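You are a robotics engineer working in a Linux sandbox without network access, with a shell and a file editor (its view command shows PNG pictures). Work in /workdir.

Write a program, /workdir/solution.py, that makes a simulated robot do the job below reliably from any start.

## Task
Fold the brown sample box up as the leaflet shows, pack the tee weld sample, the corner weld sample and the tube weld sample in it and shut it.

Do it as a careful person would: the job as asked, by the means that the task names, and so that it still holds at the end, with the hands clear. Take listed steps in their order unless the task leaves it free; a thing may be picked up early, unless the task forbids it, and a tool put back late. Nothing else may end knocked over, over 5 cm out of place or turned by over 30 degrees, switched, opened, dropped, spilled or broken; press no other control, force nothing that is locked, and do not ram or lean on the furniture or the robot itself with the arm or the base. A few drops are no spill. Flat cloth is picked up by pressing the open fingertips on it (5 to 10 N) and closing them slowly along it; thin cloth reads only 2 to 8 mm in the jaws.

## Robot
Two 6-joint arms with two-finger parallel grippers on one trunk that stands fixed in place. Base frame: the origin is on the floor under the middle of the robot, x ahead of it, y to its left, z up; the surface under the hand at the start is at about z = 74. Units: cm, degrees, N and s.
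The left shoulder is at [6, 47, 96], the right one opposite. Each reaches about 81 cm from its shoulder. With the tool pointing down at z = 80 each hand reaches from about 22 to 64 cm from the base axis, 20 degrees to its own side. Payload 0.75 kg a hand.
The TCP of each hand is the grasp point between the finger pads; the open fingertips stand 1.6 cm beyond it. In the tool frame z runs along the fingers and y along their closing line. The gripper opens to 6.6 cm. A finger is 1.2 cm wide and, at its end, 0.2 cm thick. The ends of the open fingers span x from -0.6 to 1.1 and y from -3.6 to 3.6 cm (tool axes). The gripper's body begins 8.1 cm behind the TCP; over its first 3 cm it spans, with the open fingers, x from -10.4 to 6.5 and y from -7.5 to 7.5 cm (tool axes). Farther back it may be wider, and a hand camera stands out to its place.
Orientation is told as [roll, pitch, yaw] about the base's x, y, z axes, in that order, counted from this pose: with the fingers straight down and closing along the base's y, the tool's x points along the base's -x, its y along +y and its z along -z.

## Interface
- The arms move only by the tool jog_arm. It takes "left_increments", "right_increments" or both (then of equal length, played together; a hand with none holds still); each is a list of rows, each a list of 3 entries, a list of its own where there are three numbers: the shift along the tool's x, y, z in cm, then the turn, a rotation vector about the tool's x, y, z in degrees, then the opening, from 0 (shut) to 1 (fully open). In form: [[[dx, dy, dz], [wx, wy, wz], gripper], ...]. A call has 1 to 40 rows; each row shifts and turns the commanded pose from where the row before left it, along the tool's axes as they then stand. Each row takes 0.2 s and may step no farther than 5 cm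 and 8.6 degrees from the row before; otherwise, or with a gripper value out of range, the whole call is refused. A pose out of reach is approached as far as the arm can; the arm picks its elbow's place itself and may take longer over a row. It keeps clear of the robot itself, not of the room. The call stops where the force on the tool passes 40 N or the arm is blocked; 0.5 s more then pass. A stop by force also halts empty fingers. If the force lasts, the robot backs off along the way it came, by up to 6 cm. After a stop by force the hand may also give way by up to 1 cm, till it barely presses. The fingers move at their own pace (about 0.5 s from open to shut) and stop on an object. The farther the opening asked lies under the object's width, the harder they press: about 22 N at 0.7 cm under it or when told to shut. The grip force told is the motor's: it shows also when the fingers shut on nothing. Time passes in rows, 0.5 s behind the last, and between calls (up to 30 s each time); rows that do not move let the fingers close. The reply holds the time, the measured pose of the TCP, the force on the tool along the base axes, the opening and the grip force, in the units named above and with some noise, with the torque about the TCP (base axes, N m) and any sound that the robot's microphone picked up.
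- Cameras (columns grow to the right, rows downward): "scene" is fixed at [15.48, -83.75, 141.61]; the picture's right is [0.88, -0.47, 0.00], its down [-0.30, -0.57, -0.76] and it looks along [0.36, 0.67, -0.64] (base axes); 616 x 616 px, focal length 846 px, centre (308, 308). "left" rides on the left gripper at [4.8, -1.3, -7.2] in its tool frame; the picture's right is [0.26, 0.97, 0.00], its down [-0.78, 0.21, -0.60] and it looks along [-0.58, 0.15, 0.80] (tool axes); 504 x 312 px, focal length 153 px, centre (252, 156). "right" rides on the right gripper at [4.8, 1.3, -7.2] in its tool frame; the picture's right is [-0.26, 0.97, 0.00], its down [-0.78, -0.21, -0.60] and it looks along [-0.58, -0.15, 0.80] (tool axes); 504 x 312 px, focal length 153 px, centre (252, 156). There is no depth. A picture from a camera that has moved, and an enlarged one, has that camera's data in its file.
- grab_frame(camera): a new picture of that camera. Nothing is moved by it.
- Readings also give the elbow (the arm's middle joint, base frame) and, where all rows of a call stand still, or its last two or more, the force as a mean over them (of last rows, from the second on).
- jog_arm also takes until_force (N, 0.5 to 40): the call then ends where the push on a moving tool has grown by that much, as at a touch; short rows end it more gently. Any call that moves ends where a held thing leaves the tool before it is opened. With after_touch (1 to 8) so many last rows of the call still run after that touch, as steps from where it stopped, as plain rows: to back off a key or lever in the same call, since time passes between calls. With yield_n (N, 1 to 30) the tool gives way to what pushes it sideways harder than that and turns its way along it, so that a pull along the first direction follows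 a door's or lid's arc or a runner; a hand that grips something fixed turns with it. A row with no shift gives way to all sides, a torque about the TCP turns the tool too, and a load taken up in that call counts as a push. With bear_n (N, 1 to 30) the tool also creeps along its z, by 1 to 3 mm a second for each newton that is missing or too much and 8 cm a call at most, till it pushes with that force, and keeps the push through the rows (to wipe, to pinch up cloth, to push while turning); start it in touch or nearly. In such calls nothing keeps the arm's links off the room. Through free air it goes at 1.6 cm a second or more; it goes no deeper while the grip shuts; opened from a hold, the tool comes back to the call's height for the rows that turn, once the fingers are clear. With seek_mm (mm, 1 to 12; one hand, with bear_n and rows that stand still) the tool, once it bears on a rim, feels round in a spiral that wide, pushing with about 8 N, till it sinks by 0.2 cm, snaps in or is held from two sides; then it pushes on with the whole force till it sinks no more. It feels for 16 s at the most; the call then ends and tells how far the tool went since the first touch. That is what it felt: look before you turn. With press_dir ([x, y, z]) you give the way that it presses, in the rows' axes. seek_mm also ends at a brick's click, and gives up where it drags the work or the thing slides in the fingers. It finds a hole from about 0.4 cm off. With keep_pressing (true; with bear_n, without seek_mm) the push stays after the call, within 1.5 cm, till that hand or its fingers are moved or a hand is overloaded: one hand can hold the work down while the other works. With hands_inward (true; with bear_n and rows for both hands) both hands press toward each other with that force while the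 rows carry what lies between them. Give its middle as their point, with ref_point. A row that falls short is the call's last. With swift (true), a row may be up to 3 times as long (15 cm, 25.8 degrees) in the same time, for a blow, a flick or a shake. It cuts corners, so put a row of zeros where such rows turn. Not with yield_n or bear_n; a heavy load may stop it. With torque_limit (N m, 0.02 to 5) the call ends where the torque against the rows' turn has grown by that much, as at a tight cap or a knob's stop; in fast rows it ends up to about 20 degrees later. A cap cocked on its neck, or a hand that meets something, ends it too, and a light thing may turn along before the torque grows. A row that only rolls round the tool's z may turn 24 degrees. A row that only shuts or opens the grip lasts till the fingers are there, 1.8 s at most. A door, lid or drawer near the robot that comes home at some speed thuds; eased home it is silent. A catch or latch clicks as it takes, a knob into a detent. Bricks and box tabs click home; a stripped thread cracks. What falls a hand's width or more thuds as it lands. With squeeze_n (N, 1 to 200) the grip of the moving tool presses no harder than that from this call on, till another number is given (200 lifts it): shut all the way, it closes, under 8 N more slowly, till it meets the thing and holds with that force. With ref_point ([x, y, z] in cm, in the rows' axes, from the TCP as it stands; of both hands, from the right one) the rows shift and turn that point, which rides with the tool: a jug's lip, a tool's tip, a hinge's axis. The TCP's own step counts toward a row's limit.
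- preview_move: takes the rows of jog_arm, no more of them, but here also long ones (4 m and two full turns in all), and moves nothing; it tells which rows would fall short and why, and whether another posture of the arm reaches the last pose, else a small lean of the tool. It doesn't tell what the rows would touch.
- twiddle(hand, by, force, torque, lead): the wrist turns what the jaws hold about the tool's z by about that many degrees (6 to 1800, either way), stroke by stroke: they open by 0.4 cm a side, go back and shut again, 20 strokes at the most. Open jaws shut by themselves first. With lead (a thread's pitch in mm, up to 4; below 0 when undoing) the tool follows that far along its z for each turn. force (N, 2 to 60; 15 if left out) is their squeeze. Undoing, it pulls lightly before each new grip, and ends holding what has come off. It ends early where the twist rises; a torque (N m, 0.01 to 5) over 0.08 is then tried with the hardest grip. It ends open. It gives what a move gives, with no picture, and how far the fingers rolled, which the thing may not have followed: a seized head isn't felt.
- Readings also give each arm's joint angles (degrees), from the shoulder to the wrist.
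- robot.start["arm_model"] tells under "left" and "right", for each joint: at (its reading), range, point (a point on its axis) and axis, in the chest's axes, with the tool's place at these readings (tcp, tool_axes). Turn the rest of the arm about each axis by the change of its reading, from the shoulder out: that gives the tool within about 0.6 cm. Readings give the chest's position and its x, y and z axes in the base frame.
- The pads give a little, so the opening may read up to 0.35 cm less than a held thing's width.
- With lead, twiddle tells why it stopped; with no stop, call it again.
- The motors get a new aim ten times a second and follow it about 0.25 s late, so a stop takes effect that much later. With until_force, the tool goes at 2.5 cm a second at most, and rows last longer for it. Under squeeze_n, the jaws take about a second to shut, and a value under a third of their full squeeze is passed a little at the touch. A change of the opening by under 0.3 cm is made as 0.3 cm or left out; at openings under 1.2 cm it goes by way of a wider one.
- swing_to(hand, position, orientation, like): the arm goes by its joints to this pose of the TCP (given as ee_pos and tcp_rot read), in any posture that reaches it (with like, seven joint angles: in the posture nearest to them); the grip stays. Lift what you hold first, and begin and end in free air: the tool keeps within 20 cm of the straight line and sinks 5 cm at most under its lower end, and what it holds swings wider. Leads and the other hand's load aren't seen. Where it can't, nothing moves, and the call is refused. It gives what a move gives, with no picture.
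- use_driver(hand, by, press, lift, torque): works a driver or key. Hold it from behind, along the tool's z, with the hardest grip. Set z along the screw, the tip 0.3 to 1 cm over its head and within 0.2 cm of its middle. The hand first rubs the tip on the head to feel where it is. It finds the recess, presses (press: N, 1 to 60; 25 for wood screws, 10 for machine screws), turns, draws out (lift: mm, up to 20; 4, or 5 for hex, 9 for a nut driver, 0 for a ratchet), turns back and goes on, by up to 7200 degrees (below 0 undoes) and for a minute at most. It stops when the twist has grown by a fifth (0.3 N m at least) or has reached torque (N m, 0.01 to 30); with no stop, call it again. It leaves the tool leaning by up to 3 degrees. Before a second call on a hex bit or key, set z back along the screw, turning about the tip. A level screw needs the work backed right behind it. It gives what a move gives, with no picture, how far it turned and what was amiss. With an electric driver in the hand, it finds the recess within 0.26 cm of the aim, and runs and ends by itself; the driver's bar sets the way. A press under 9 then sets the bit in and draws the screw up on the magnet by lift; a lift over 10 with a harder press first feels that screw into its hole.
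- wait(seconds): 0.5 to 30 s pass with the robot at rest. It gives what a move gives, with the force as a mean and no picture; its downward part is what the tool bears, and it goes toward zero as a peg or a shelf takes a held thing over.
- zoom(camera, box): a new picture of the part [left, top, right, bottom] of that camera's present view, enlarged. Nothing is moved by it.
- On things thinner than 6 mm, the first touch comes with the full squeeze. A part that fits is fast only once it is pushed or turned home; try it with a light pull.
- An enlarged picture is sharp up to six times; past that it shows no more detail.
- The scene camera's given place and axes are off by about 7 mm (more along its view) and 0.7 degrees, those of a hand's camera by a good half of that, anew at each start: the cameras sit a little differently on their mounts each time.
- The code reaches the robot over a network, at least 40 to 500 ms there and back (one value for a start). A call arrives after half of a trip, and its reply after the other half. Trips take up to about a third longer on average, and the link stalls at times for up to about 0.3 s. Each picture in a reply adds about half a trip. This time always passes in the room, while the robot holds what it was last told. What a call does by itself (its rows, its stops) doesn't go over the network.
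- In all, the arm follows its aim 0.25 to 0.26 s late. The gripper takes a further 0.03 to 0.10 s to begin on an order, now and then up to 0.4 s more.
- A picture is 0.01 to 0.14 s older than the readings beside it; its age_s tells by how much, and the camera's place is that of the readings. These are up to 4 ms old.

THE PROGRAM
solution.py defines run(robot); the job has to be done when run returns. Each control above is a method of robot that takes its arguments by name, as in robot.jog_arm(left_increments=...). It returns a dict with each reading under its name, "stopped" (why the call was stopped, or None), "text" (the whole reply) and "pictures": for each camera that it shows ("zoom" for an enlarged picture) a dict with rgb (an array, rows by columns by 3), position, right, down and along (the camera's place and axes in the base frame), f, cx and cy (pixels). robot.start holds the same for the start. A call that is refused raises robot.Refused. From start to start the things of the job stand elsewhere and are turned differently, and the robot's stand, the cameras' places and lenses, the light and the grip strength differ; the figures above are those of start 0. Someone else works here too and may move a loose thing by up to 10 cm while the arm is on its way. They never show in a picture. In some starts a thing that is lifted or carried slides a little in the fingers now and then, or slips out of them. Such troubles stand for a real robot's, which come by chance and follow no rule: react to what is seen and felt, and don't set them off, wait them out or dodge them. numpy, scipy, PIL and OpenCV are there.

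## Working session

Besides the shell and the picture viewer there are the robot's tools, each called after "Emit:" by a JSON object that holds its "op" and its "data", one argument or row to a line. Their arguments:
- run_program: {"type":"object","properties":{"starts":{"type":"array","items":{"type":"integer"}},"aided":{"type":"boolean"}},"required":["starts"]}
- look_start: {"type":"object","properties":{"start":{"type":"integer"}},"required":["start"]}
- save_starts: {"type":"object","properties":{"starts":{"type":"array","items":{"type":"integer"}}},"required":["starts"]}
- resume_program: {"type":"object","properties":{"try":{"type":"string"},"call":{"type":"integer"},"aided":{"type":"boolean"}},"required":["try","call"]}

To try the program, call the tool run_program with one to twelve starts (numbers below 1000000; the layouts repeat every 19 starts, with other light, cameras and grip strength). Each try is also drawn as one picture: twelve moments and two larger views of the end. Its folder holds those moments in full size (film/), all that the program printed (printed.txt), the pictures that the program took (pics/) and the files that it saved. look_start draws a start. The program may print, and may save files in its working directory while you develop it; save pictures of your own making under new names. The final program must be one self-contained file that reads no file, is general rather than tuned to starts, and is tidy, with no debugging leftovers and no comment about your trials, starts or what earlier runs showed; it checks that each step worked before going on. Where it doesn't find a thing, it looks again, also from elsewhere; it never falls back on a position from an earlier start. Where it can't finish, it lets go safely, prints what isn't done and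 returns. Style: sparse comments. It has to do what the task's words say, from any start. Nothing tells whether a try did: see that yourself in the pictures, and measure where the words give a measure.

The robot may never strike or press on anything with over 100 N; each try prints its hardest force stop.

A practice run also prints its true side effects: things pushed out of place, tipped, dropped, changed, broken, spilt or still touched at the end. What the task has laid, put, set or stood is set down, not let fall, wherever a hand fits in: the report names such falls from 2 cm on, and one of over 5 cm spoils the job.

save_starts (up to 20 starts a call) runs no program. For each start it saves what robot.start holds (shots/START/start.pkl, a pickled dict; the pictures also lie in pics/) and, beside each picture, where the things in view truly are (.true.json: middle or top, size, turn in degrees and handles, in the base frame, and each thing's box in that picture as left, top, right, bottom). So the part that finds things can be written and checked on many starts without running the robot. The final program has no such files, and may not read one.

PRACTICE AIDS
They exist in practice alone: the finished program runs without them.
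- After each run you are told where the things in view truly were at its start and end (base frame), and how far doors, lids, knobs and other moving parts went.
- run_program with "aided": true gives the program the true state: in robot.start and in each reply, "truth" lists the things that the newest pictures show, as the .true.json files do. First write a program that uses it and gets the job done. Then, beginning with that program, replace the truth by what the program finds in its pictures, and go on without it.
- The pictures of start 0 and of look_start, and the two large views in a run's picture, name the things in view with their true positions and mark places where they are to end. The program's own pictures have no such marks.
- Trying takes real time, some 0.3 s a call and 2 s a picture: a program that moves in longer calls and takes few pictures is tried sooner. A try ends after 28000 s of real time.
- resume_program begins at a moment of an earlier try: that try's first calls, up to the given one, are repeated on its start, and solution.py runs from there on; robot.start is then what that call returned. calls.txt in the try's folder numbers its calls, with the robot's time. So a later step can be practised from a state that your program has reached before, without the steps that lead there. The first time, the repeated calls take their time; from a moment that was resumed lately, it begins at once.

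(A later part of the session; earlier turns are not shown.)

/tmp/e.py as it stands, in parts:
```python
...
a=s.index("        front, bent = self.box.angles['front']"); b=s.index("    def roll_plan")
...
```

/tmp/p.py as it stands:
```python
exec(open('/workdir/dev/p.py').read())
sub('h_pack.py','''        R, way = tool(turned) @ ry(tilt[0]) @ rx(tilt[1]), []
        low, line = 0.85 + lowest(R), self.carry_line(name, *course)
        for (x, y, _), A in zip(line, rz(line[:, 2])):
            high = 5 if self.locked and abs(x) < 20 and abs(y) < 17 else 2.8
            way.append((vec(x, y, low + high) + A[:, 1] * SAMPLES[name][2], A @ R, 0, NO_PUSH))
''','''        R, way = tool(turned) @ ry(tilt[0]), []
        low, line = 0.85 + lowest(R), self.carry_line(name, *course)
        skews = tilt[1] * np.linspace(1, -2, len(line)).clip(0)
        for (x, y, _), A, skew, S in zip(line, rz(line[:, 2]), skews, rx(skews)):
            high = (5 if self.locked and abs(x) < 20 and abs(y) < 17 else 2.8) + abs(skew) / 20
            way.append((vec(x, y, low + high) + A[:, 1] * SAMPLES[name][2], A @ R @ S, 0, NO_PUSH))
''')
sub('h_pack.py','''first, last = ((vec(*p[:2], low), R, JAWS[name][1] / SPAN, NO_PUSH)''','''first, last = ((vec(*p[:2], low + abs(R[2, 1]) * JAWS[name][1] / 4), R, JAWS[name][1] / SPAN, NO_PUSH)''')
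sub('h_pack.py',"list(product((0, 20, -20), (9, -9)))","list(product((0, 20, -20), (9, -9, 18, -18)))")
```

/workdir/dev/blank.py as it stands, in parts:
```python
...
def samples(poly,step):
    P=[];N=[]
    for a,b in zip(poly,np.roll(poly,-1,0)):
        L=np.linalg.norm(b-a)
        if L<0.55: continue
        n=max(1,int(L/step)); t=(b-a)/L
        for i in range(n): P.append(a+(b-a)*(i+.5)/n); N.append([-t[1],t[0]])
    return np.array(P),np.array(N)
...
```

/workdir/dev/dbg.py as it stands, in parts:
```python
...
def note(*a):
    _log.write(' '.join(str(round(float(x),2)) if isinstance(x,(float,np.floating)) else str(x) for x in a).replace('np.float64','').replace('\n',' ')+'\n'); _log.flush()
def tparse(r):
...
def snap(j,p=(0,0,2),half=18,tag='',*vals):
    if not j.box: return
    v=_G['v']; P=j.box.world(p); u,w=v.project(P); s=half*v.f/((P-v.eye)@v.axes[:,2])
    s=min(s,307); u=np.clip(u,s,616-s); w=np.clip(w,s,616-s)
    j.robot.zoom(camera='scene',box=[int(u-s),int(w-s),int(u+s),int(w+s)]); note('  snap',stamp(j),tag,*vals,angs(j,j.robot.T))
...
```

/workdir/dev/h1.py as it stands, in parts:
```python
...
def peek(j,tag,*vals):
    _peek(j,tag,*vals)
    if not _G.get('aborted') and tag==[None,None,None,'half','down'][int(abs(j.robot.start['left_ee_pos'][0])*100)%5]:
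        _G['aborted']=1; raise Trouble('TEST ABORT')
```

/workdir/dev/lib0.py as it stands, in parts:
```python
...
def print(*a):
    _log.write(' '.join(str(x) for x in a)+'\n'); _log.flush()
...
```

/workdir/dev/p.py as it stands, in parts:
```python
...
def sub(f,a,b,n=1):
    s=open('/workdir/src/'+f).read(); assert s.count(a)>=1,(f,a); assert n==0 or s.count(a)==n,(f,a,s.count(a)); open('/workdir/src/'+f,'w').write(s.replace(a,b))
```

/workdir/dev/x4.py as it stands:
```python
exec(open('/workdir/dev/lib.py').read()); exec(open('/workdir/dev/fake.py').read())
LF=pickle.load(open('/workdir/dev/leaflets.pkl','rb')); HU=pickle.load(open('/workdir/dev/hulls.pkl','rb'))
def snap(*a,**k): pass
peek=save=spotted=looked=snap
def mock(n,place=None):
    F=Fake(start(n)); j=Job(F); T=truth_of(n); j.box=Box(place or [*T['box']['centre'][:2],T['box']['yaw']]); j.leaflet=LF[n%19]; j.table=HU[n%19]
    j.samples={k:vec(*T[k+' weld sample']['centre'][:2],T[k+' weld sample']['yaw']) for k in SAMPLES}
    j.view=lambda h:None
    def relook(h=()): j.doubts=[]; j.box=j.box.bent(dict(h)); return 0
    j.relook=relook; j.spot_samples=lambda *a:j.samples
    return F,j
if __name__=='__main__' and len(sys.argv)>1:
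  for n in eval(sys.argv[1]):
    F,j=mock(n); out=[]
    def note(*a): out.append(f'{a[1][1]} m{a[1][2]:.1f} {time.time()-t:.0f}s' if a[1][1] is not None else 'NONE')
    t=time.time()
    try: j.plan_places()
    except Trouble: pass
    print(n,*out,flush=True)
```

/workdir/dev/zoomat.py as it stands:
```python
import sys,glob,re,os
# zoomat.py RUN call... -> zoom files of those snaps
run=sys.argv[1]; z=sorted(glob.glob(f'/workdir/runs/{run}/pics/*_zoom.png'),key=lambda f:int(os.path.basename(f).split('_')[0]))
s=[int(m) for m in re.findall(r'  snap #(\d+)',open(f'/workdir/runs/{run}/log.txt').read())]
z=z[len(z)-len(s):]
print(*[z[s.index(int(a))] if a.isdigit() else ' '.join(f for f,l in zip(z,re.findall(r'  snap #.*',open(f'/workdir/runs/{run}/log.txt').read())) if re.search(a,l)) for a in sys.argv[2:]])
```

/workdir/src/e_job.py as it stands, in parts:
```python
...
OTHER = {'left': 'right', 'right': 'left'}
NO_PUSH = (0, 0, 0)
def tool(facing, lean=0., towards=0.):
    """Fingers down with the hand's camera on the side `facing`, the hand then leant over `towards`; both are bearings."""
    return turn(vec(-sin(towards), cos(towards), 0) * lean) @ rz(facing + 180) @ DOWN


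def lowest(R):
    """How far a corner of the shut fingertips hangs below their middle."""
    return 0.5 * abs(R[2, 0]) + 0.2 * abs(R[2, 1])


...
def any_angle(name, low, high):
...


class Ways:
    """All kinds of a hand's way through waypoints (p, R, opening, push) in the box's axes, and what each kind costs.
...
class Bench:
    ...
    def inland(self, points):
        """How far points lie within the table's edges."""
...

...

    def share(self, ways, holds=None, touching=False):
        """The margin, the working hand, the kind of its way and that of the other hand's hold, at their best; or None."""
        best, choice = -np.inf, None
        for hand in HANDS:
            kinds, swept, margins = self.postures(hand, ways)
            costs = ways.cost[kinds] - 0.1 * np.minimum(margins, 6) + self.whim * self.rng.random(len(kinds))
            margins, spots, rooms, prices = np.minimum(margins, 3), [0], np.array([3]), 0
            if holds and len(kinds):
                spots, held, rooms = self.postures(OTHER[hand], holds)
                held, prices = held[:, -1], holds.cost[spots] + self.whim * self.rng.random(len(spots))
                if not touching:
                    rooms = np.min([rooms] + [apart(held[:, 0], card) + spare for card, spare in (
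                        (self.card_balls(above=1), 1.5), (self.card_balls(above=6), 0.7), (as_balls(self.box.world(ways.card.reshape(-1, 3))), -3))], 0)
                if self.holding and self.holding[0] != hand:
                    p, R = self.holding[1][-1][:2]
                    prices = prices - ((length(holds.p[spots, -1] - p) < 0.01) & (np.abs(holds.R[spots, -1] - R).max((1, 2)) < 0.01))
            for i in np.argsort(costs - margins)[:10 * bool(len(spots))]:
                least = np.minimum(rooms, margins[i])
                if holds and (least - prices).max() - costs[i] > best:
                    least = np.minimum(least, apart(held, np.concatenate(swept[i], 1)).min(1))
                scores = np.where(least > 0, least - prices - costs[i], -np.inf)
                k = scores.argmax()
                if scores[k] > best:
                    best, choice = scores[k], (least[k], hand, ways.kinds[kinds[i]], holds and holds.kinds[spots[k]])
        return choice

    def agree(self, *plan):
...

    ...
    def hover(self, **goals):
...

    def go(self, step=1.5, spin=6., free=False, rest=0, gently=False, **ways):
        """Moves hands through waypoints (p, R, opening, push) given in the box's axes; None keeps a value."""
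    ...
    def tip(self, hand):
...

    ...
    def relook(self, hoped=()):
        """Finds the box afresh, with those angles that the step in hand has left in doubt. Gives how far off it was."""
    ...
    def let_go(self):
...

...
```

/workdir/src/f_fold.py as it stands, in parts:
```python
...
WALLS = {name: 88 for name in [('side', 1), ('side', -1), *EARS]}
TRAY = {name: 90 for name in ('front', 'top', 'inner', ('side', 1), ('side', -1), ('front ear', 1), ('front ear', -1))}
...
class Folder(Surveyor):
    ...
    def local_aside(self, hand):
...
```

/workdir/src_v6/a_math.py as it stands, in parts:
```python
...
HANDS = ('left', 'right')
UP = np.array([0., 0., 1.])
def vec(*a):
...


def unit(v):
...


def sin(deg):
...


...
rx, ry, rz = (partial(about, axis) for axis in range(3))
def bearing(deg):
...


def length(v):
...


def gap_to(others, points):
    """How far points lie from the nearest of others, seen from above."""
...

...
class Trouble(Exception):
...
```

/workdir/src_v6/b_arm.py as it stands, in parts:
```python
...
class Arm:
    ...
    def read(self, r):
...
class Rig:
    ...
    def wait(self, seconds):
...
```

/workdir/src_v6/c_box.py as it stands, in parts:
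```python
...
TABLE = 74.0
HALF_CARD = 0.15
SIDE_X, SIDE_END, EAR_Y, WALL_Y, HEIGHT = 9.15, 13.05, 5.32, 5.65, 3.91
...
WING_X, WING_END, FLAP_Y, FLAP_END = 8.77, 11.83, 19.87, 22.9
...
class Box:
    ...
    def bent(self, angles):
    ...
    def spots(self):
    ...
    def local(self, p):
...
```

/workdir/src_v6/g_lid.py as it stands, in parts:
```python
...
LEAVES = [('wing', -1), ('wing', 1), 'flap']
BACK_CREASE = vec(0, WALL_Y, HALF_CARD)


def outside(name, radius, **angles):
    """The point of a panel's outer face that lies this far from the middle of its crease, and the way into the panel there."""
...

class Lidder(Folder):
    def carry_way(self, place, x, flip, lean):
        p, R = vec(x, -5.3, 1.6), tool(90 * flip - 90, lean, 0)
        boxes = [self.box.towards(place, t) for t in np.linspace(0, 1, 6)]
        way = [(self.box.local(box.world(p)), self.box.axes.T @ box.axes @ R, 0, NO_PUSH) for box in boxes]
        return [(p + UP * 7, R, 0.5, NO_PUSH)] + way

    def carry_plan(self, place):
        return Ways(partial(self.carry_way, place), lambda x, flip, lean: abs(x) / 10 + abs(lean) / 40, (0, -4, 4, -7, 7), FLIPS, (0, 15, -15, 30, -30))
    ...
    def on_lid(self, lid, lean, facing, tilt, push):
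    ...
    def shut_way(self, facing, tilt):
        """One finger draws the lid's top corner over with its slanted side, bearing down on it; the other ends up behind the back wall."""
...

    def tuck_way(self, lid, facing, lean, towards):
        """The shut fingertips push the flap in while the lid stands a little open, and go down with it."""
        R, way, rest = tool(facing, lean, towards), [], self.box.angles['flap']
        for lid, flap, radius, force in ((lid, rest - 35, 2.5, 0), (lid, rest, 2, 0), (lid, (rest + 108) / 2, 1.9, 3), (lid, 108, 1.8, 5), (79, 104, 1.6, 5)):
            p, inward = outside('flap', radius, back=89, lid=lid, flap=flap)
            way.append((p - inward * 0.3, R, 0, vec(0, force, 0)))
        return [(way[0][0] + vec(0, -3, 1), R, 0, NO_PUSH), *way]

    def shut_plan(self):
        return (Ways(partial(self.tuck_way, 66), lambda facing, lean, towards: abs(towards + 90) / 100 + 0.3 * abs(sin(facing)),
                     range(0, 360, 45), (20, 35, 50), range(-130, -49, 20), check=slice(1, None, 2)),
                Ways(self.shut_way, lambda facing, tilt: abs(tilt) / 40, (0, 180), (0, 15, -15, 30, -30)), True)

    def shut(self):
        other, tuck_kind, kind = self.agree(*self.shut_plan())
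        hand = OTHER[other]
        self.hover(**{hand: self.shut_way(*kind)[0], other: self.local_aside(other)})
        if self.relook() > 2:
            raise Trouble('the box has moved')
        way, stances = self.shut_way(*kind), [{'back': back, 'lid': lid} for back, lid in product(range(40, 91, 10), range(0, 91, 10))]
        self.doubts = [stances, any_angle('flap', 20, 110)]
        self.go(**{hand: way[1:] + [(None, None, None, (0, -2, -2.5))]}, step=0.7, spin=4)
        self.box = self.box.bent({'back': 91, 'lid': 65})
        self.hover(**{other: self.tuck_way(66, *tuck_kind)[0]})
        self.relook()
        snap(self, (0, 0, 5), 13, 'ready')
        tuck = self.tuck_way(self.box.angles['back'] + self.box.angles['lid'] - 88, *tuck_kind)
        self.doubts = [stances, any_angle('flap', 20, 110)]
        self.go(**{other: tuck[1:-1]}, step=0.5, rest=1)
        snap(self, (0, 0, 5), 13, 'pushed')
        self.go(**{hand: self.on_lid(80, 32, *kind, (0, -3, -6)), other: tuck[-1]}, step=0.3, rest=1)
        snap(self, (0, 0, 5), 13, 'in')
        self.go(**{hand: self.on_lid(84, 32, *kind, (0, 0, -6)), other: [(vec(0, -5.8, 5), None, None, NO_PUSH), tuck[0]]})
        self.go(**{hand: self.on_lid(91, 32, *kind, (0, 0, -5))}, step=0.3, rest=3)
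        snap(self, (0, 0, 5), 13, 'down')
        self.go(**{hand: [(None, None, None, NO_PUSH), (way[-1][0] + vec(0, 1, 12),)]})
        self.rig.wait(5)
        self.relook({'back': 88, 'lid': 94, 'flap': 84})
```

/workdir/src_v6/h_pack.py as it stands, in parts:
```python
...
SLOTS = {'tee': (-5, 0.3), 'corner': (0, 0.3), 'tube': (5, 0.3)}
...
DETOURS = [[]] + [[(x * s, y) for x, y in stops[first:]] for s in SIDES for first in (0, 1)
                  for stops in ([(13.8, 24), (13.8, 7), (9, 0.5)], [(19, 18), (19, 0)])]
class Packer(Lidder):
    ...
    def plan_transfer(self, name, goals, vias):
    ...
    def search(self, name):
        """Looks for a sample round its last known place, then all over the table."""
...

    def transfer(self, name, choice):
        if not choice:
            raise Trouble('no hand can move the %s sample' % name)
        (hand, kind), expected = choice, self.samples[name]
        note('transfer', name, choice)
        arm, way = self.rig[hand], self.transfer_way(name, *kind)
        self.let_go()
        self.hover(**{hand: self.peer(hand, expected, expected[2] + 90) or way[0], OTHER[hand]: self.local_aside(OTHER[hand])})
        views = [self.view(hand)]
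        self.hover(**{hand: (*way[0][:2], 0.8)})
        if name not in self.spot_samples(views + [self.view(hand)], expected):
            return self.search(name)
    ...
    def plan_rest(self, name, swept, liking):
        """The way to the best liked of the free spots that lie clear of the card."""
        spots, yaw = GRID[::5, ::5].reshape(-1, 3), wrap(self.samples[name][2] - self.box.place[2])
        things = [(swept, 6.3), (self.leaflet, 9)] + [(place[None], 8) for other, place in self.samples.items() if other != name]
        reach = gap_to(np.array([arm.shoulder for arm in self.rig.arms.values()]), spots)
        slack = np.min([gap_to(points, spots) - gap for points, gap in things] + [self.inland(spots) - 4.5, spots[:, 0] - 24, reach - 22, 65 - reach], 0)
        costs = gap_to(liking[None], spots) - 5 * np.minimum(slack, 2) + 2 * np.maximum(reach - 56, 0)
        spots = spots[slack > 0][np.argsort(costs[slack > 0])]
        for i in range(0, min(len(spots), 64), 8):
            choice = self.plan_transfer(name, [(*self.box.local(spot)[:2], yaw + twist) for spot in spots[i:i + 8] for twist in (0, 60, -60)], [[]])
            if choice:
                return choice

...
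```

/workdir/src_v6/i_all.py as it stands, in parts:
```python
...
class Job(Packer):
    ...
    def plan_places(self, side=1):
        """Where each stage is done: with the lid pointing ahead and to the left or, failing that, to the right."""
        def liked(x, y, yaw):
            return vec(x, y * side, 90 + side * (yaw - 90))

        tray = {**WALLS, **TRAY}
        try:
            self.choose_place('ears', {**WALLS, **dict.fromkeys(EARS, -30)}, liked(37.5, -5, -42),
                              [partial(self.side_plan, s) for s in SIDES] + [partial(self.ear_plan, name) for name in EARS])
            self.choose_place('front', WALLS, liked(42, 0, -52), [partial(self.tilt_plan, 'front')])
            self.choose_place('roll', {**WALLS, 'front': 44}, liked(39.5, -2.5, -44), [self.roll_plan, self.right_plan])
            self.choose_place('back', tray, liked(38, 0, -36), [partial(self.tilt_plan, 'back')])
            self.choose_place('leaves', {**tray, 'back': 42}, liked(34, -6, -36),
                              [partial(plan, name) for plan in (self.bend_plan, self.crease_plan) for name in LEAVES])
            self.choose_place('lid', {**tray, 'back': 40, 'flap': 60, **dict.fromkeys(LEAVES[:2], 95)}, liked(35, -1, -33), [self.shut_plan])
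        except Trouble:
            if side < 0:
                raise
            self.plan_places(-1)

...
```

```bash
cd /workdir && python3 - <<'EOF'
exec(open('/workdir/dev/p.py').read())
sub('e_job.py','def share(self, ways, holds=None, touching=False):','def share(self, ways, holds=None, touching=False, hands=HANDS):')
sub('e_job.py','''        best, choice = -np.inf, None
        for hand in HANDS:
            kinds, swept''','''        best, choice = -np.inf, None
        for hand in hands:
            kinds, swept''')
s=open('/workdir/src/g_lid.py').read()
i=s.index('    def tuck_way(')
s=s[:i]+'''    def tuck_way(self, lid, facing, lean, towards):
        """The side of the shut fingers pushes the flap in by its edge while the lid stands a little open, then goes down with it."""
        R, way, rest = tool(facing, lean, towards), [], self.box.angles['flap']
        for flap, force in ((rest, 0), ((2 * rest + 115) / 3, 2), ((rest + 230) / 3, 3.5), (115, 4.5)):
            p = outside('flap', FLAP_END - FLAP_Y, back=89, lid=lid, flap=flap)[0] + R[:, 2] + vec(0, -0.45, 0)
            way.append((vec(*p[:2], max(p[2], 4.7)), R, 0, vec(0, force, 0)))
        return [(way[0][0] + vec(0, -y, z), R, 0, NO_PUSH) for y, z in ((4, 1), (1.2, 0))] + way + [(vec(0, -3.9, 4.7), R, 0, vec(0, 4.5, 0))]

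    def shut_plan(self):
        return (Ways(partial(self.tuck_way, 62), lambda facing, lean, towards: abs(towards + 90) / 100 + 0.3 * abs(sin(facing)) + lean / 40,
                     range(0, 360, 45), (20, 30, 40), range(-130, -49, 20), check=slice(0, None, 2)),
                Ways(self.shut_way, lambda facing, tilt: abs(tilt) / 40, *SHUT_KINDS), True)

    def stop_plan(self, kinds=SHUT_KINDS):
        return Ways(self.shut_way, lambda facing, tilt: 0, *kinds), STOPS, True

    def shut(self):
        """One hand draws the lid over and presses it down; the other first keeps the box from sliding, then tucks the flap in."""
        other, tuck_kind, kind = self.agree(*self.shut_plan())
        hand = OTHER[other]
        stop = stop_way(*self.agree(*self.stop_plan(zip(kind)), [hand])[2])
        self.hover(**{hand: self.shut_way(*kind)[0], other: stop[0]})
        if self.relook() > 2:
            raise Trouble('the box has moved')
        way, self.doubts = self.shut_way(*kind), [LID_STANCES]
        self.go(**{other: stop[1]}, step=0.8)
        self.go(**{hand: way[1:] + [(None, None, None, (0, -2, -2.5))]}, step=0.7, spin=4)
        peek(self, 'drawn')
        self.go(**{other: stop[0]})
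        self.box = self.box.bent({'back': 91, 'lid': 62})
        self.hover(**{other: self.tuck_way(62, *tuck_kind)[0]})
        rest, moved, self.doubts = self.box.angles['flap'], self.relook(), [LID_STANCES, any_angle('flap', 20, 110)]
        self.box = self.box.bent({'flap': rest})
        snap(self, (0, 0, 5), 13, 'ready')
        if moved > 3 or not 132 < self.box.angles['back'] + self.box.angles['lid'] < 166:
            raise Trouble('the lid does not stand ready for the flap to go in')
        tuck = self.tuck_way(self.box.angles['back'] + self.box.angles['lid'] - 89, *tuck_kind)
        self.go(**{other: tuck[1:-1]}, step=0.5, rest=1)
        snap(self, (0, 0, 5), 13, 'pushed', self.tip(other) - tuck[-2][0])
        self.go(**{hand: self.on_lid(80, 32, *kind, (0, -3, -10)), other: tuck[-1]}, step=0.3, rest=2)
        snap(self, (0, 0, 5), 13, 'in', self.tip(other) - tuck[-1][0], self.tip(hand) - self.on_lid(80, 32, *kind, NO_PUSH)[0])
        self.go(**{hand: self.on_lid(84, 32, *kind, (0, 0, -6)), other: [(vec(0, -5.8, 5), None, None, NO_PUSH), tuck[0]]})
        self.go(**{hand: self.on_lid(91, 32, *kind, (0, 0, -5))}, step=0.3, rest=3)
        snap(self, (0, 0, 5), 13, 'down')
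        self.go(**{hand: [(None, None, None, NO_PUSH), (way[-1][0] + vec(0, 1, 12),)]})
        self.rig.wait(5)
        self.relook({'back': 88, 'lid': 94, 'flap': 84})


'''
s=s.replace('''BACK_CREASE = vec(0, WALL_Y, HALF_CARD)
''','''BACK_CREASE = vec(0, WALL_Y, HALF_CARD)
SHUT_KINDS = ((0, 180), (0, 15, -15, 30, -30))
LID_STANCES = [{'back': back, 'lid': lid} for back, lid in product(range(40, 91, 10), range(0, 91, 10))]
''')
s=s.replace('''class Lidder(Folder):''','''def stop_way(facing, lean, towards):
    """The shut fingertips stand before the front wall."""
    return [(vec(0, y, z), tool(facing, lean, towards), 0, NO_PUSH) for y, z in ((-9.5, 4), (-6.1, 2.2))]


STOPS = Ways(stop_way, lambda facing, lean, towards: abs(towards + 90) / 100 + abs(lean - 35) / 40, range(0, 360, 45), (35, 45, 55), range(-130, -49, 20))


class Lidder(Folder):''')
open('/workdir/src/g_lid.py','w').write(s)
sub('i_all.py','liked(35, -1, -33), [self.shut_plan])','liked(35, -1, -33), [self.shut_plan, self.stop_plan])')
EOF
cat /tmp/c.py; cat dev/x6.py | head -30; cat dev/mk.sh; grep -H 'CHECKPOINT pack_all' runs/09[589]_*/log.txt | cut -c1-100
```

```text
import sys
args=sys.argv[1:]; sys.argv=sys.argv[:1]
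exec(open('/workdir/dev/x4.py').read())
for n in eval(args[0]):
    F,j=mock(n); out=[]
    def note(*a): out.append(f'{a[1]} {a[2][1]} m{a[2][0]:.1f} {time.time()-t:.0f}s' if a[2][1] is not None else 'NONE')
    t=time.time()
    try: j.plan_places()
    except Trouble: pass
    print(n,*out,flush=True)
# whole job on the kinematic stand-in
import sys
args=sys.argv[1:]; sys.argv=sys.argv[:1]
exec(open('/workdir/dev/x4.py').read())
JAWS={k:(-1,v[1]) for k,v in JAWS.items()}
for n in eval(args[0]):
    F,j=mock(n); out=[]; t=time.time()
    def note(*a):
        if a[0].startswith('TROUBLE'): out.append(str(a[1:]))
        if len(args)>1: print(*a)
    def roll(orig=j.roll_front):
        orig(); j.box,j.locked=j.box.bent(TRAY),list(TRAY)
    j.roll_front=roll
    type(j).anchor=property(lambda s:None,lambda s,v:None)
    j.take_stock=lambda n:None; j.find_things=lambda:None; table_sides=lambda v:j.table
    try:
        for name,st in STAGES.items(): st(j); L=np.array(F.log); out.append(f'{F.clock:.0f}:{L.min(0)[1:].round(0).astype(int)}'); F.log=[]
    except Trouble as e: out.append('GAVE UP '+str(e))
    print(n,f'{time.time()-t:.0f}s',*out,flush=True)
#!/bin/sh
# mk.sh [UNTIL] ["checkpoint.pkl ..."] [extra.py]
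cd /workdir; cat src/*.py dev/dbg.py $3 > solution.py
python3 - "$1" $2 >> solution.py <<'EOP'
import sys,base64,zlib,pickle
print('UNTIL=%r'%sys.argv[1])
B=[open(f,'rb').read() for f in sys.argv[2:]]
print('STATE=%r'%([base64.b64encode(zlib.compress(b)).decode() for b in B] or None))
for f,b in zip(sys.argv[2:],B): print(f,'resume at call',pickle.loads(b)['n'],file=sys.stderr)
EOP
python3 -m py_compile solution.py
runs/095_start45/log.txt:CHECKPOINT pack_all #821 t=1090 real 991
runs/095_start47/log.txt:CHECKPOINT pack_all #1018 t=1512 real 1259
runs/095_start49/log.txt:CHECKPOINT pack_all #594 t=878 real 821
runs/098_start58/log.txt:CHECKPOINT pack_all #471 t=764 real 909
runs/098_start63/log.txt:CHECKPOINT pack_all #490 t=812 real 921
runs/098_start65/log.txt:CHECKPOINT pack_all #454 t=672 real 823
runs/098_start68/log.txt:CHECKPOINT pack_all #494 t=904 real 946
runs/099_start69/log.txt:CHECKPOINT pack_all #555 t=817 real 874
runs/099_start71/log.txt:CHECKPOINT pack_all #556 t=805 real 865
runs/099_start72/log.txt:CHECKPOINT pack_all #507 t=806 real 873
runs/099_start73/log.txt:CHECKPOINT pack_all #505 t=820 real 859
runs/099_start74/log.txt:CHECKPOINT pack_all #478 t=764 real 805
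runs/099_start75/log.txt:CHECKPOINT pack_all #534 t=882 real 880
runs/099_start76/log.txt:CHECKPOINT pack_all #561 t=867 real 884
runs/099_start77/log.txt:CHECKPOINT pack_all #483 t=971 real 915
runs/099_start80/log.txt:CHECKPOINT pack_all #545 t=901 real 916
```

```bash
cd /workdir && grep -A30 'CHECKPOINT carried' runs/099_start79/log.txt | cut -c1-230; grep -m3 spotted runs/099_start79/log.txt | cut -c1-250; sed -n '/^class Rig/,$p' src/b_arm.py
```

```text
CHECKPOINT carried #415 t=681 real 769
STEP pack the tee sample 0
  look #418 t=681  448/2 bw=41/40 lw=103 rw=108/99 fl=58/60 [ 35.   -0.8 -32.8] err[0.2 0.7 1.2]
transfer tee ('left', (((-5, 0.3, 270), []), 0, (-15, 0)))
   sample? [21. 23.] 2 tee [21.6 23.3  0. ] [0.95 0.7  0.73]
   sample? [29.5 20. ] 1 corner [ 29.7  19.1 126. ] [0.32 0.51 0.4 ]
   sample? [26.5 33. ] 1 corner [26.9 34.1 74. ] [0.34 0.5  0.32]
  spotted #422 t=689 tee [21.6 23.3  0. ] err[-0.7  0.5  1. ] corner [ 29.7  19.1 126. ] err[  1.8 -14.5  53. ]
  gap 0.21
  gap 0.21
  gap 0.21
  gap 0.21
   sample? [31.5  2.5] 1 tee [31.1  2.3 58. ] [0.95 0.66 0.71]
   sample? [27.  16.5] 1 corner [ 27.1  16.4 312. ] [0.34 0.45 0.29]
  spotted #432 t=712 tee [31.1  2.3 58. ] err[  0.    0.7 182. ]
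STEP pack the corner sample 0
  look #435 t=712  471/32 bw=39/40 lw=101/98 rw=108 fl=61/60 [ 35.   -0.6 -32.4] err[0.2 0.9 1.6]
transfer corner ('left', (((0, 0.3, 90), [(-13.8, 7), (-9, 0.5)]), 0, (0, 0)))
   sample? [27.  31.5] 1 corner [ 26.8  31.8 298. ] [0.34 0.44 0.34]
   sample? [44.5 16.5] 1 corner [46.7 16.5 -4. ] [0.35 0.44 0.34]
   sample? [28. 35.] 1 corner [ 26.8  31.8 298. ] [0.34 0.44 0.33]
  spotted #439 t=718
   sample? [31.5  2.5] 3 tee [31.1  2.2 58. ] [0.72 0.57 0.49]
   sample? [ 55. -17.] 3 tube [ 54.9 -17.4  20. ] [0.26 0.29 0.44]
   sample? [27.  34.5] 2 corner [27.1 34.4 74. ] [0.62 0.79 0.47]
  spotted #444 t=723 tee [31.1  2.2 58. ] err[  0.    0.6 182. ] corner [27.1 34.4 74. ] err[-0.8  0.8  1. ]
STEP pack the corner sample 1
  look #447 t=723  617/22 bw=39/40 lw=100/98 rw=109/99 fl=61/60 [ 34.9  -0.6 -32.6] err[0.1 0.9 1.4]
transfer corner ('left', (((0, 0.3, 90), [(-13.8, 7), (-9, 0.5)]), 180, (0, -9)))
   sample? [27.  34.5] 2 corner [26.8 34.2 76. ] [0.65 0.92 0.43]
   sample? [30.5 25. ] 1 corner [ 31.6  24.1 320. ] [0.34 0.44 0.33]
  spotted #21 t=27 corner [26.9 34.  74. ] err[-1.   0.4  1. ] tee [21.7 23.2  0. ] err[-0.6  0.4  1. ] tube [55.1 -0.3 20. ] err[ 0.   1.4 90. ]
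  spotted #25 t=67 tube [55.3 -0.6 22. ] err[ 0.2  1.1 92. ]
  spotted #34 t=81 tube [ 55.1 -17.4  20. ] err[ 0.7  1.1 92. ]
class Rig:
    def __init__(self, robot):
        self.robot = robot
        self.arms = {h: Arm(h, robot.start) for h in HANDS}
        self.reply, self.heard, self.carrying, self.adrift = robot.start, '', None, False

    def __getitem__(self, hand):
        return self.arms[hand]

    def take(self, reply):
        self.reply = reply
        self.heard += ' '.join(re.findall(r'heard:(.*)', reply['text']))
        for arm in self.arms.values():
            arm.read(reply)

    def move(self, ways, step=1.5, spin=6., free=False, rest=0, **options):
        """Moves the hands together through their waypoints (p, R, opening, push); None keeps a value."""
        last = {h: (*self[h].goal, self[h].grip, self[h].push) for h in ways}
        paths = {h: [] for h in ways}
        for k in range(max(map(len, ways.values()))):
            ends, n = {}, 1
            for h, way in ways.items():
                point = tuple(way[k]) if k < len(way) else ()
                ends[h] = [old if new is None else new for old, new in zip(last[h], (point + (None,) * 4))]
                n = max(n, int(np.ceil(max(np.linalg.norm(ends[h][0] - last[h][0]) / step,
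                                           np.linalg.norm(turn_of(last[h][1].T @ ends[h][1])) / spin,
                                           np.linalg.norm(ends[h][3] - last[h][3]) / 3))))
            for h, (P, Q, G, F) in ends.items():
                p, R, g, f = last[h]
                w = turn_of(R.T @ Q)
                paths[h] += [(p + (P - p) * t, R @ turn(w * t), g + (G - g) * t, f + (F - f) * t)
                             for t in np.arange(1, n + 1) / n]
                last[h] = (P, Q, G, F)
        return self.play({h: path + path[-1:] * rest for h, path in paths.items()}, free, **options)

    def play(self, paths, free=False, gently=False, **options):
        before = {h: self[h].q for h in paths}
        if any(np.isnan(self[h].solve(*map(np.array, list(zip(*path))[:2]))).any() for h, path in paths.items()):
            raise Trouble('a hand cannot reach that far')
        orders = {h: self[h].orders(path, gently) for h, path in paths.items()}
        while any(orders.values()):
            standing = {h: (*self[h].cmd, self[h].grip) for h in HANDS}
            try:
                self.take(self.robot.jog_arm(**{h + '_increments': self[h].rows(todo[:40]) for h, todo in orders.items()}, **options))
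            except self.robot.Refused as refusal:
                for h in HANDS:
                    self[h].cmd, self[h].goal = standing[h][:2], self[h].pose()
                raise Trouble('a move was refused: %s' % refusal)
            stop = self.reply['stopped']
            if stop and 'left the tool' in stop and not self.carrying:
                orders = self.catch_up(orders, standing, int(re.search(r'row (\d+)', stop).group(1)) - 1)
            elif stop or 'out of reach' in self.reply['text']:
                for arm in self.arms.values():
                    arm.resume()
                self.adrift = not stop
                raise Trouble('a hand was stopped: %s' % (stop or 'out of reach'))
            else:
                orders = {h: todo[40:] for h, todo in orders.items()}
        for h in paths if free else ():
            self[h].learn_sag(before[h])

    def catch_up(self, orders, standing, done):
        """The orders left after a stop, which has set both commands to the measured poses."""
        count = len(next(iter(orders.values()))) - done
        rest = {h: orders[h][done:] if h in orders else [standing[h]] * count for h in HANDS}
        for h, todo in rest.items():
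            (p, R), (P, Q, grip) = self[h].told, todo[0]
            self[h].cmd = (p, R)
            todo[:0] = [(p + (P - p) * t, R @ turn(turn_of(R.T @ Q) * t), grip) for t in (0.25, 0.5, 0.75)]
        return rest

    def restate(self):
        """Gives the commanded poses anew, which are not known after a move has fallen short."""
        for h, arm in self.arms.items():
            turned = Rotation.from_matrix(arm.cmd[1] @ DOWN).as_euler('xyz', degrees=True)
            try:
                self.take(self.robot.swing_to(hand=h, position=arm.cmd[0].tolist(), orientation=turned.tolist(), like=list(self.reply[h + '_joint angles'])))
            except self.robot.Refused:
                return
        self.adrift = False

    def wait(self, seconds):
        self.take(self.robot.wait(seconds=seconds))
```

```bash
cd /workdir && export OMP_NUM_THREADS=1 OPENBLAS_NUM_THREADS=1; (python3 /tmp/c.py "range(0,19,2)" > /tmp/c0.txt & python3 /tmp/c.py "range(1,19,2)" > /tmp/c1.txt; wait); cat /tmp/c0.txt /tmp/c1.txt | sort -n | sed 's/ears.*leaves/leaves/'
```

```text
0 leaves [ 32.5  -6.  -42. ] m1.6 22s lid [ 35.  -1. -33.] m2.0 22s
1 leaves [ 32.5  -6.  -48. ] m1.4 21s lid [ 35.  -1. -33.] m2.0 22s
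2 leaves [ 32.5  -6.  -42. ] m1.6 18s lid [ 35.  -1. -33.] m2.0 18s
3 leaves [ 32.5  -6.  -42. ] m1.6 19s lid [ 35.  -1. -33.] m2.0 20s
4 leaves [ 32.5  -6.  -42. ] m1.6 17s lid [ 35.  -1. -33.] m2.0 17s
5 leaves [ 32.5  -6.  -42. ] m1.6 15s lid [ 35.  -1. -33.] m2.0 15s
6 leaves [ 32.5  -6.  -48. ] m1.4 16s lid [ 35.  -1. -33.] m2.0 16s
7 leaves [ 32.5  -6.  -42. ] m1.6 21s lid [ 35.  -1. -33.] m2.0 21s
8 leaves [ 32.5  -6.  -42. ] m1.6 17s lid [ 35.  -1. -33.] m2.0 17s
9 leaves [ 32.5  -6.  -42. ] m1.6 16s lid [ 35.  -1. -33.] m2.0 16s
10 leaves [ 37.   6. -12.] m-0.2 14s lid [ 38.   2. -39.] m1.3 14s
11 leaves [ 35.5  -7.5 -48. ] m1.3 14s lid [ 35.  -1. -33.] m2.0 14s
12 leaves [ 32.5  -6.  -42. ] m1.6 17s lid [ 35.  -1. -33.] m2.0 17s
13 leaves [ 32.5  -6.  -42. ] m1.6 11s lid [ 35.  -1. -33.] m2.0 11s
14 leaves [ 32.5  -6.  -42. ] m1.6 16s lid [ 35.  -1. -33.] m2.0 16s
15 leaves [ 32.5  -6.  -42. ] m1.6 11s lid [ 35.  -1. -33.] m2.0 11s
16 leaves [ 32.5  -6.  -42. ] m1.6 14s lid [ 35.  -1. -33.] m2.0 15s
17 leaves [ 35.5  -7.5 -48. ] m1.3 15s lid [ 36.5  -1.  -33. ] m1.8 15s
18 leaves [ 32.5  -6.  -42. ] m1.6 10s lid [ 35.  -1. -33.] m2.0 10s
```

```bash
cd /workdir && grep -A62 'CHECKPOINT carried' runs/099_start79/log.txt | tail -32 | cut -c1-200; grep 'transfer\|spotted' runs/099_start79/log.txt | head -12 | cut -c1-200; python3 dev/zoomat.py 099_start79 $(grep -A62 'CHECKPOINT carried' runs/099_start79/log.txt | grep -m1 -o 'snap #[0-9]*' | tr -d 'snap #'); ls runs/099_start79/pics | sed -n '1,3p'; ls runs/099_start79/film | head -30
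```

```text
   sample? [17.5 43. ] 1 corner [ 17.3  44.  284. ] [0.32 0.43 0.33]
  spotted #451 t=731 corner [26.8 34.2 76. ] err[-1.1  0.6  3. ]
  gap 0.0
TROUBLE pack the corner sample the corner sample is not in the jaws
  snap #454 t=735  bw=39/40 lw=100/98 rw=109 fl=61/60 [ 34.9  -0.6 -32.6] err[0.1 0.9 1.4]
  look #459 t=741  624/22 bw=40/40 lw=101/98 rw=109 fl=60/60 [ 35.   -0.6 -32.9] err[0.2 0.9 1.1]
STEP pack the corner sample 2
  look #462 t=741  625/23 bw=40/40 lw=100/98 rw=109 fl=60/60 [ 35.   -0.6 -32.9] err[0.2 0.9 1.1]
transfer corner ('left', (((0, 0.3, 90), [(-13.8, 7), (-9, 0.5)]), 180, (0, -18)))
   sample? [21.5 40.5] 2 corner [21.2 39.8 76. ] [0.6  0.87 0.48]
   sample? [29. 25.] 1 corner [ 30.   24.4 320. ] [0.34 0.44 0.32]
   sample? [30.  21.5] 1 corner [ 30.   24.4 318. ] [0.34 0.44 0.33]
  spotted #466 t=748 corner [21.2 39.8 76. ] err[-1.3  0.4  2. ]
STEP pack the corner sample 3
  look #469 t=748  438/19 bw=40/40 lw=100/98 rw=109 fl=62/60 [ 35.   -0.6 -32.7] err[0.2 0.9 1.3]
TROUBLE pack the corner sample no hand can move the corner sample
  snap #470 t=748  bw=40/40 lw=100/98 rw=109 fl=62/60 [ 35.   -0.6 -32.7] err[0.2 0.9 1.3]
  look #475 t=758  644/18 bw=40/40 lw=101/98 rw=109 fl=61/60 [ 35.   -0.6 -32.8] err[0.2 0.9 1.2]
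STEP pack the corner sample 4
  look #478 t=758  638/18 bw=40/40 lw=100/98 rw=108 fl=60/60 [ 34.9  -0.6 -32.8] err[0.1 0.9 1.2]
TROUBLE pack the corner sample no hand can move the corner sample
  snap #479 t=758  bw=40/40 lw=100/98 rw=108 fl=60/60 [ 34.9  -0.6 -32.8] err[0.1 0.9 1.2]
  look #483 t=764  638/21 bw=40/40 lw=101/98 rw=108 fl=60/60 [ 35.   -0.6 -32.8] err[0.2 0.9 1.2]
STEP pack the corner sample 5
  look #486 t=764  629/20 bw=40/40 lw=101/98 rw=108 fl=60/60 [ 34.9  -0.6 -32.9] err[0.1 0.9 1.1]
TROUBLE pack the corner sample no hand can move the corner sample
  snap #487 t=764  bw=40/40 lw=101/98 rw=108 fl=60/60 [ 34.9  -0.6 -32.9] err[0.1 0.9 1.1]
  look #491 t=771  637/23 bw=40/40 lw=101/98 rw=108 fl=60/60 [ 35.   -0.6 -32.8] err[0.2 0.9 1.2]
STEP pack the corner sample 6
  look #494 t=771  629/23 bw=40/40 lw=100/98 rw=108 fl=61/60 [ 35.   -0.6 -32.8] err[0.2 0.9 1.2]
TROUBLE pack the corner sample no hand can move the corner sample
  snap #495 t=771  bw=40/40 lw=100/98 rw=108 fl=61/60 [ 35.   -0.6 -32.8] err[0.2 0.9 1.2]
  spotted #21 t=27 corner [26.9 34.  74. ] err[-1.   0.4  1. ] tee [21.7 23.2  0. ] err[-0.6  0.4  1. ] tube [55.1 -0.3 20. ] err[ 0.   1.4 90. ]
transfer tube ('right', ((((30.184131019942036), (0.5057696354561112), (74.24842341958743)), []), 45, (40, 0)))
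  spotted #25 t=67 tube [55.3 -0.6 22. ] err[ 0.2  1.1 92. ]
  spotted #34 t=81 tube [ 55.1 -17.4  20. ] err[ 0.7  1.1 92. ]
transfer tee ('left', (((-5, 0.3, 270), []), 0, (-15, 0)))
  spotted #422 t=689 tee [21.6 23.3  0. ] err[-0.7  0.5  1. ] corner [ 29.7  19.1 126. ] err[  1.8 -14.5  53. ]
  spotted #432 t=712 tee [31.1  2.3 58. ] err[  0.    0.7 182. ]
transfer corner ('left', (((0, 0.3, 90), [(-13.8, 7), (-9, 0.5)]), 0, (0, 0)))
  spotted #439 t=718
  spotted #444 t=723 tee [31.1  2.2 58. ] err[  0.    0.6 182. ] corner [27.1 34.4 74. ] err[-0.8  0.8  1. ]
transfer corner ('left', (((0, 0.3, 90), [(-13.8, 7), (-9, 0.5)]), 180, (0, -9)))
  spotted #451 t=731 corner [26.8 34.2 76. ] err[-1.1  0.6  3. ]
/workdir/runs/099_start79/pics/480_zoom.png
000_left.json
000_left.png
000_right.json
00_0s.png
01_106s.png
02_288s.png
03_408s.png
04_475s.png
05_555s.png
06_640s.png
07_668s.png
08_713s.png
09_743s.png
10_772s.png
11_779s.png
```

```bash
cd /workdir && cat > /tmp/cov.py <<'EOF'
import sys
args=sys.argv[1:]; sys.argv=sys.argv[:1]
exec(open('/workdir/dev/x4.py').read())
def note(*a): pass
rng=np.random.default_rng(1); bad=0; tot=0
for n in eval(args[0]):
    F,j=mock(n,(35,-1,-33)); j.box=j.box.bent({**WALLS,**TRAY,'back':41,'flap':60,('wing',1):98,('wing',-1):98}); j.locked=list(TRAY); S=dict(j.samples); out=[]
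    for name,p in S.items():
        sh=[a.shoulder for a in j.rig.arms.values()]; d=[length(p[:2]-s[:2]) for s in sh]; s=sh[int(np.argmin(d))]
        u=unit(np.r_[p[:2]-s[:2],0]); r=min(d)
        for step in ((-9,-6,) if r<34 else (6,9) if r>52 else ()):
            q=p+u*step
            if j.inland(q)<2 or gap_to(j.leaflet,q)<5 or gap_to(j.box.spots(),q)<3.5: continue
            j.samples={name:q}; goals=[(*SLOTS[name],yaw) for yaw in range(-270,271,90 if name=='tube' else 180)]
            c=j.plan_transfer(name,goals,DETOURS); k='direct' if c else 'rest' if j.plan_rest(name,j.box.spots(),j.box.origin) else 'NONE'
            out.append(f'{name}@{r:.0f}{step:+d}:{k}')
    print(n,*out,flush=True)
EOF
export OMP_NUM_THREADS=1 OPENBLAS_NUM_THREADS=1; (timeout 550 python3 /tmp/cov.py "range(0,19,2)" > /tmp/c0.txt & timeout 550 python3 /tmp/cov.py "range(1,19,2)" > /tmp/c1.txt; wait); cat /tmp/c0.txt /tmp/c1.txt | sort -n
```

```text
0
1 tube@52+6:direct tube@52+9:direct
2 tube@68+6:NONE tube@68+9:NONE
3 corner@26-9:NONE corner@26-6:direct tube@67+6:NONE tube@67+9:NONE
4 tee@30-9:direct tee@30-6:direct
5 tube@55+6:direct tube@55+9:direct
6 corner@26-9:NONE corner@26-6:direct tube@57+6:direct tube@57+9:direct
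7 corner@62+6:NONE
8 corner@32-9:NONE corner@32-6:NONE tube@64+6:direct tube@64+9:NONE
9
10 tee@32-9:rest tee@32-6:rest corner@24-9:NONE corner@24-6:rest tube@63+6:direct tube@63+9:direct
11 corner@24-9:direct corner@24-6:direct tube@61+6:direct tube@61+9:direct
12 tee@32-6:direct
13 corner@59+6:NONE corner@59+9:NONE
14 tee@53+6:direct tee@53+9:direct
15
16 tee@63+6:direct tee@63+9:rest
17 tee@33-9:direct tee@33-6:direct corner@32-9:direct corner@32-6:direct tube@68+6:NONE tube@68+9:NONE
18 corner@34-9:direct corner@34-6:direct tube@67+6:NONE tube@67+9:NONE
```

```bash
cd /workdir && grep -H 'TROUBLE p\(ack\|ut\)' runs/08[7-9]_*/log.txt runs/09*/log.txt | sed 's/runs.//; s/.log.txt:TROUBLE//' | uniq -c | cut -c1-150; echo; grep -c '^transfer' runs/09[4-9]*/log.txt | awk -F: '{s+=$2; n++} END{print s,n}'; grep -H 'STEP p\(ack\|ut\).* [1-9]$' runs/08[7-9]_*/log.txt runs/09*/log.txt | sed 's/runs.//; s/.log.txt:STEP//' | awk '{print $1,$2,$4}' | uniq -c
```

```text
      6 087_start29 put the tube sample aside no hand can move the tube sample
      1 087_start33 put the tee sample aside the tee sample is not in the jaws
      1 090_start37 put the tube sample aside a hand was stopped: stopped in row 11 (right hand): the held thing left the tool; the commanded pose is 
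      1 094_start107 pack the tee sample a hand was stopped: stopped in row 5 (left hand): the held thing left the tool; the commanded pose is now the
      1 094_start26 pack the corner sample a hand was stopped: stopped in row 3 (left hand): the held thing left the tool; the commanded pose is now t
      2 094_start26 pack the corner sample the box is not to be seen as it should be
      1 095_start38 put the tee sample aside a hand was stopped: stopped in row 3 (right hand): the held thing left the tool; the commanded pose is no
      1 095_start49 put the tube sample aside the tube sample is not in the jaws
      1 098_start58 put the tube sample aside a hand was stopped: stopped in row 11 (right hand): the held thing left the tool; the commanded pose is 
      1 098_start64 put the corner sample aside the corner sample is not in the jaws
      1 098_start66 put the tee sample aside a hand was stopped: stopped in row 1 (left hand): the held thing left the tool; the commanded pose is now
      1 099_start70 put the tee sample aside a hand was stopped: stopped in row 3 (left hand): the held thing left the tool; the commanded pose is now
      1 099_start71 put the corner sample aside the corner sample is not in the jaws
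      1 099_start79 pack the corner sample the corner sample is not in the jaws
      4 099_start79 pack the corner sample no hand can move the corner sample
      1 099_start80 put the corner sample aside a hand was stopped: stopped in row 5 (left hand): the held thing left the tool; the commanded pose is 

168 46
      1 087_start25 pack corner
      5 087_start29 put tube
      1 087_start33 put tee
      1 090_start34 put corner
      1 090_start34 pack corner
      1 094_start105 put tube
      2 094_start107 pack tee
      4 094_start26 pack corner
      1 095_start38 put tee
      1 095_start45 pack tee
      1 095_start48 put tube
      2 095_start49 put tube
      1 098_start58 pack corner
      2 098_start64 put corner
      1 098_start66 put tee
      1 098_start66 put corner
      2 099_start70 put tee
      4 099_start71 put corner
      1 099_start72 put tee
      1 099_start72 put corner
      1 099_start76 pack corner
      6 099_start79 pack corner
```

```bash
cd /workdir && python3 - <<'EOF'
exec(open('/workdir/dev/p.py').read())
sub('h_pack.py','''    def transfer(self, name, choice):
        if not choice:
            raise Trouble('no hand can move the %s sample' % name)
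''','''    def elbow_room(self, name, spots, card):
        """How far spots lie from whatever a sample should not touch, and how far from the nearer shoulder."""
        things = [(card, 6.3), (self.leaflet, 9)] + [(place[None], 8) for other, place in self.samples.items() if other != name]
        slack = np.min([gap_to(points, spots) - gap for points, gap in things] + [self.inland(spots) - 4.5, spots[:, 0] - 24], 0)
        return slack, gap_to(np.array([arm.shoulder for arm in self.rig.arms.values()]), spots)

    def nudge_plan(self, name):
        def way(shift, facing, lean, towards):
            R = tool(facing, lean, towards)
            p = self.box.local(start + UP * (0.3 + lowest(R))) + 0.6 * bearing(towards)
            return [(p + shift * along + UP * z, R, 0, -force * UP) for along, z, force in ((0, 7, 0), (0, 0, 0), (0, 0, 5), (1, 0, 5), (1, 0.5, 0), (1, 7, 0))]

        start, shifts = vec(*self.samples[name][:2], TABLE), 7 * rz(np.arange(0, 360, 20))[..., 0]
        slack, reach = self.elbow_room(name, start + shifts, self.box.spots())
        shifts = shifts[np.argsort(np.abs(reach - 42) - 3 * np.minimum(slack, 0))[:2]] @ self.box.axes
        return Ways(way, lambda shift, facing, lean, towards: lean / 20 + length(shift - shifts[0]) / 5,
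                    shifts, range(0, 360, 45), (10, 25, 40, 55), range(0, 360, 30), check=[0, 2, 3])

    def nudge(self, name):
        """Drags a sample that no hand can grip where it lies some way with the shut fingertips."""
        ways = self.nudge_plan(name)
        choice = self.share(ways)
        if not choice:
            raise Trouble('no hand can reach the %s sample' % name)
        note('nudge', choice)
        hand, way = choice[1], ways.way(*choice[2])
        self.let_go()
        self.hover(**{hand: way[0], OTHER[hand]: self.local_aside(OTHER[hand])})
        self.go(**{hand: way[1:]}, step=0.8)
        self.samples[name][:2] += (self.box.axes @ choice[2][0])[:2]
        self.search(name)

    def transfer(self, name, choice):
        if not choice:
            return self.nudge(name)
''')
sub('h_pack.py','''        things = [(swept, 6.3), (self.leaflet, 9)] + [(place[None], 8) for other, place in self.samples.items() if other != name]
        reach = gap_to(np.array([arm.shoulder for arm in self.rig.arms.values()]), spots)
        slack = np.min([gap_to(points, spots) - gap for points, gap in things] + [self.inland(spots) - 4.5, spots[:, 0] - 24, reach - 22, 65 - reach], 0)
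''','''        slack, reach = self.elbow_room(name, spots, swept)
        slack = np.min([slack, reach - 22, 65 - reach], 0)
''')
EOF
sed -i "s/else 'NONE'/else 'nudge%s'%str((lambda c:c and (round(c[0],1),c[2][2]))(j.share(j.nudge_plan(name))))/" /tmp/cov.py
export OMP_NUM_THREADS=1 OPENBLAS_NUM_THREADS=1; (timeout 550 python3 /tmp/cov.py "[2,3,6,7]" > /tmp/c0.txt & timeout 550 python3 /tmp/cov.py "[8,10,13,17,18]" > /tmp/c1.txt; wait); cat /tmp/c0.txt /tmp/c1.txt | sort -n | sed 's/np.float64//g'
```

```text
2 tube@68+6:nudgeNone tube@68+9:nudgeNone
3 corner@26-9:nudge((2.8), 25) corner@26-6:direct tube@67+6:nudge((1.3), 40) tube@67+9:nudge((0.8), 40)
6 corner@26-9:nudge((0.4), 25) corner@26-6:direct tube@57+6:direct tube@57+9:direct
7 corner@62+6:nudge((2.2), 40)
8 corner@32-9:nudge((1.3), 25) corner@32-6:nudge((3.0), 25) tube@64+6:direct tube@64+9:nudge((0.0), 40)
10 tee@32-9:rest tee@32-6:rest corner@24-9:nudge((0.2), 25) corner@24-6:rest tube@63+6:direct tube@63+9:direct
13 corner@59+6:nudge((3.0), 25) corner@59+9:nudge((2.2), 40)
17 tee@33-9:direct tee@33-6:direct corner@32-9:direct corner@32-6:direct tube@68+6:nudgeNone tube@68+9:nudgeNone
18 corner@34-9:direct corner@34-6:direct tube@67+6:nudge((0.3), 55) tube@67+9:nudgeNone
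```

```bash
cd /workdir && dev/mk.sh "" "runs/099_start75/ck_pack_all.pkl runs/099_start77/ck_pack_all.pkl runs/099_start79/ck_carried.pkl runs/099_start72/ck_pack_all.pkl"
```

```text
runs/099_start75/ck_pack_all.pkl resume at call 534
runs/099_start77/ck_pack_all.pkl resume at call 483
runs/099_start79/ck_carried.pkl resume at call 415
runs/099_start72/ck_pack_all.pkl resume at call 507
```

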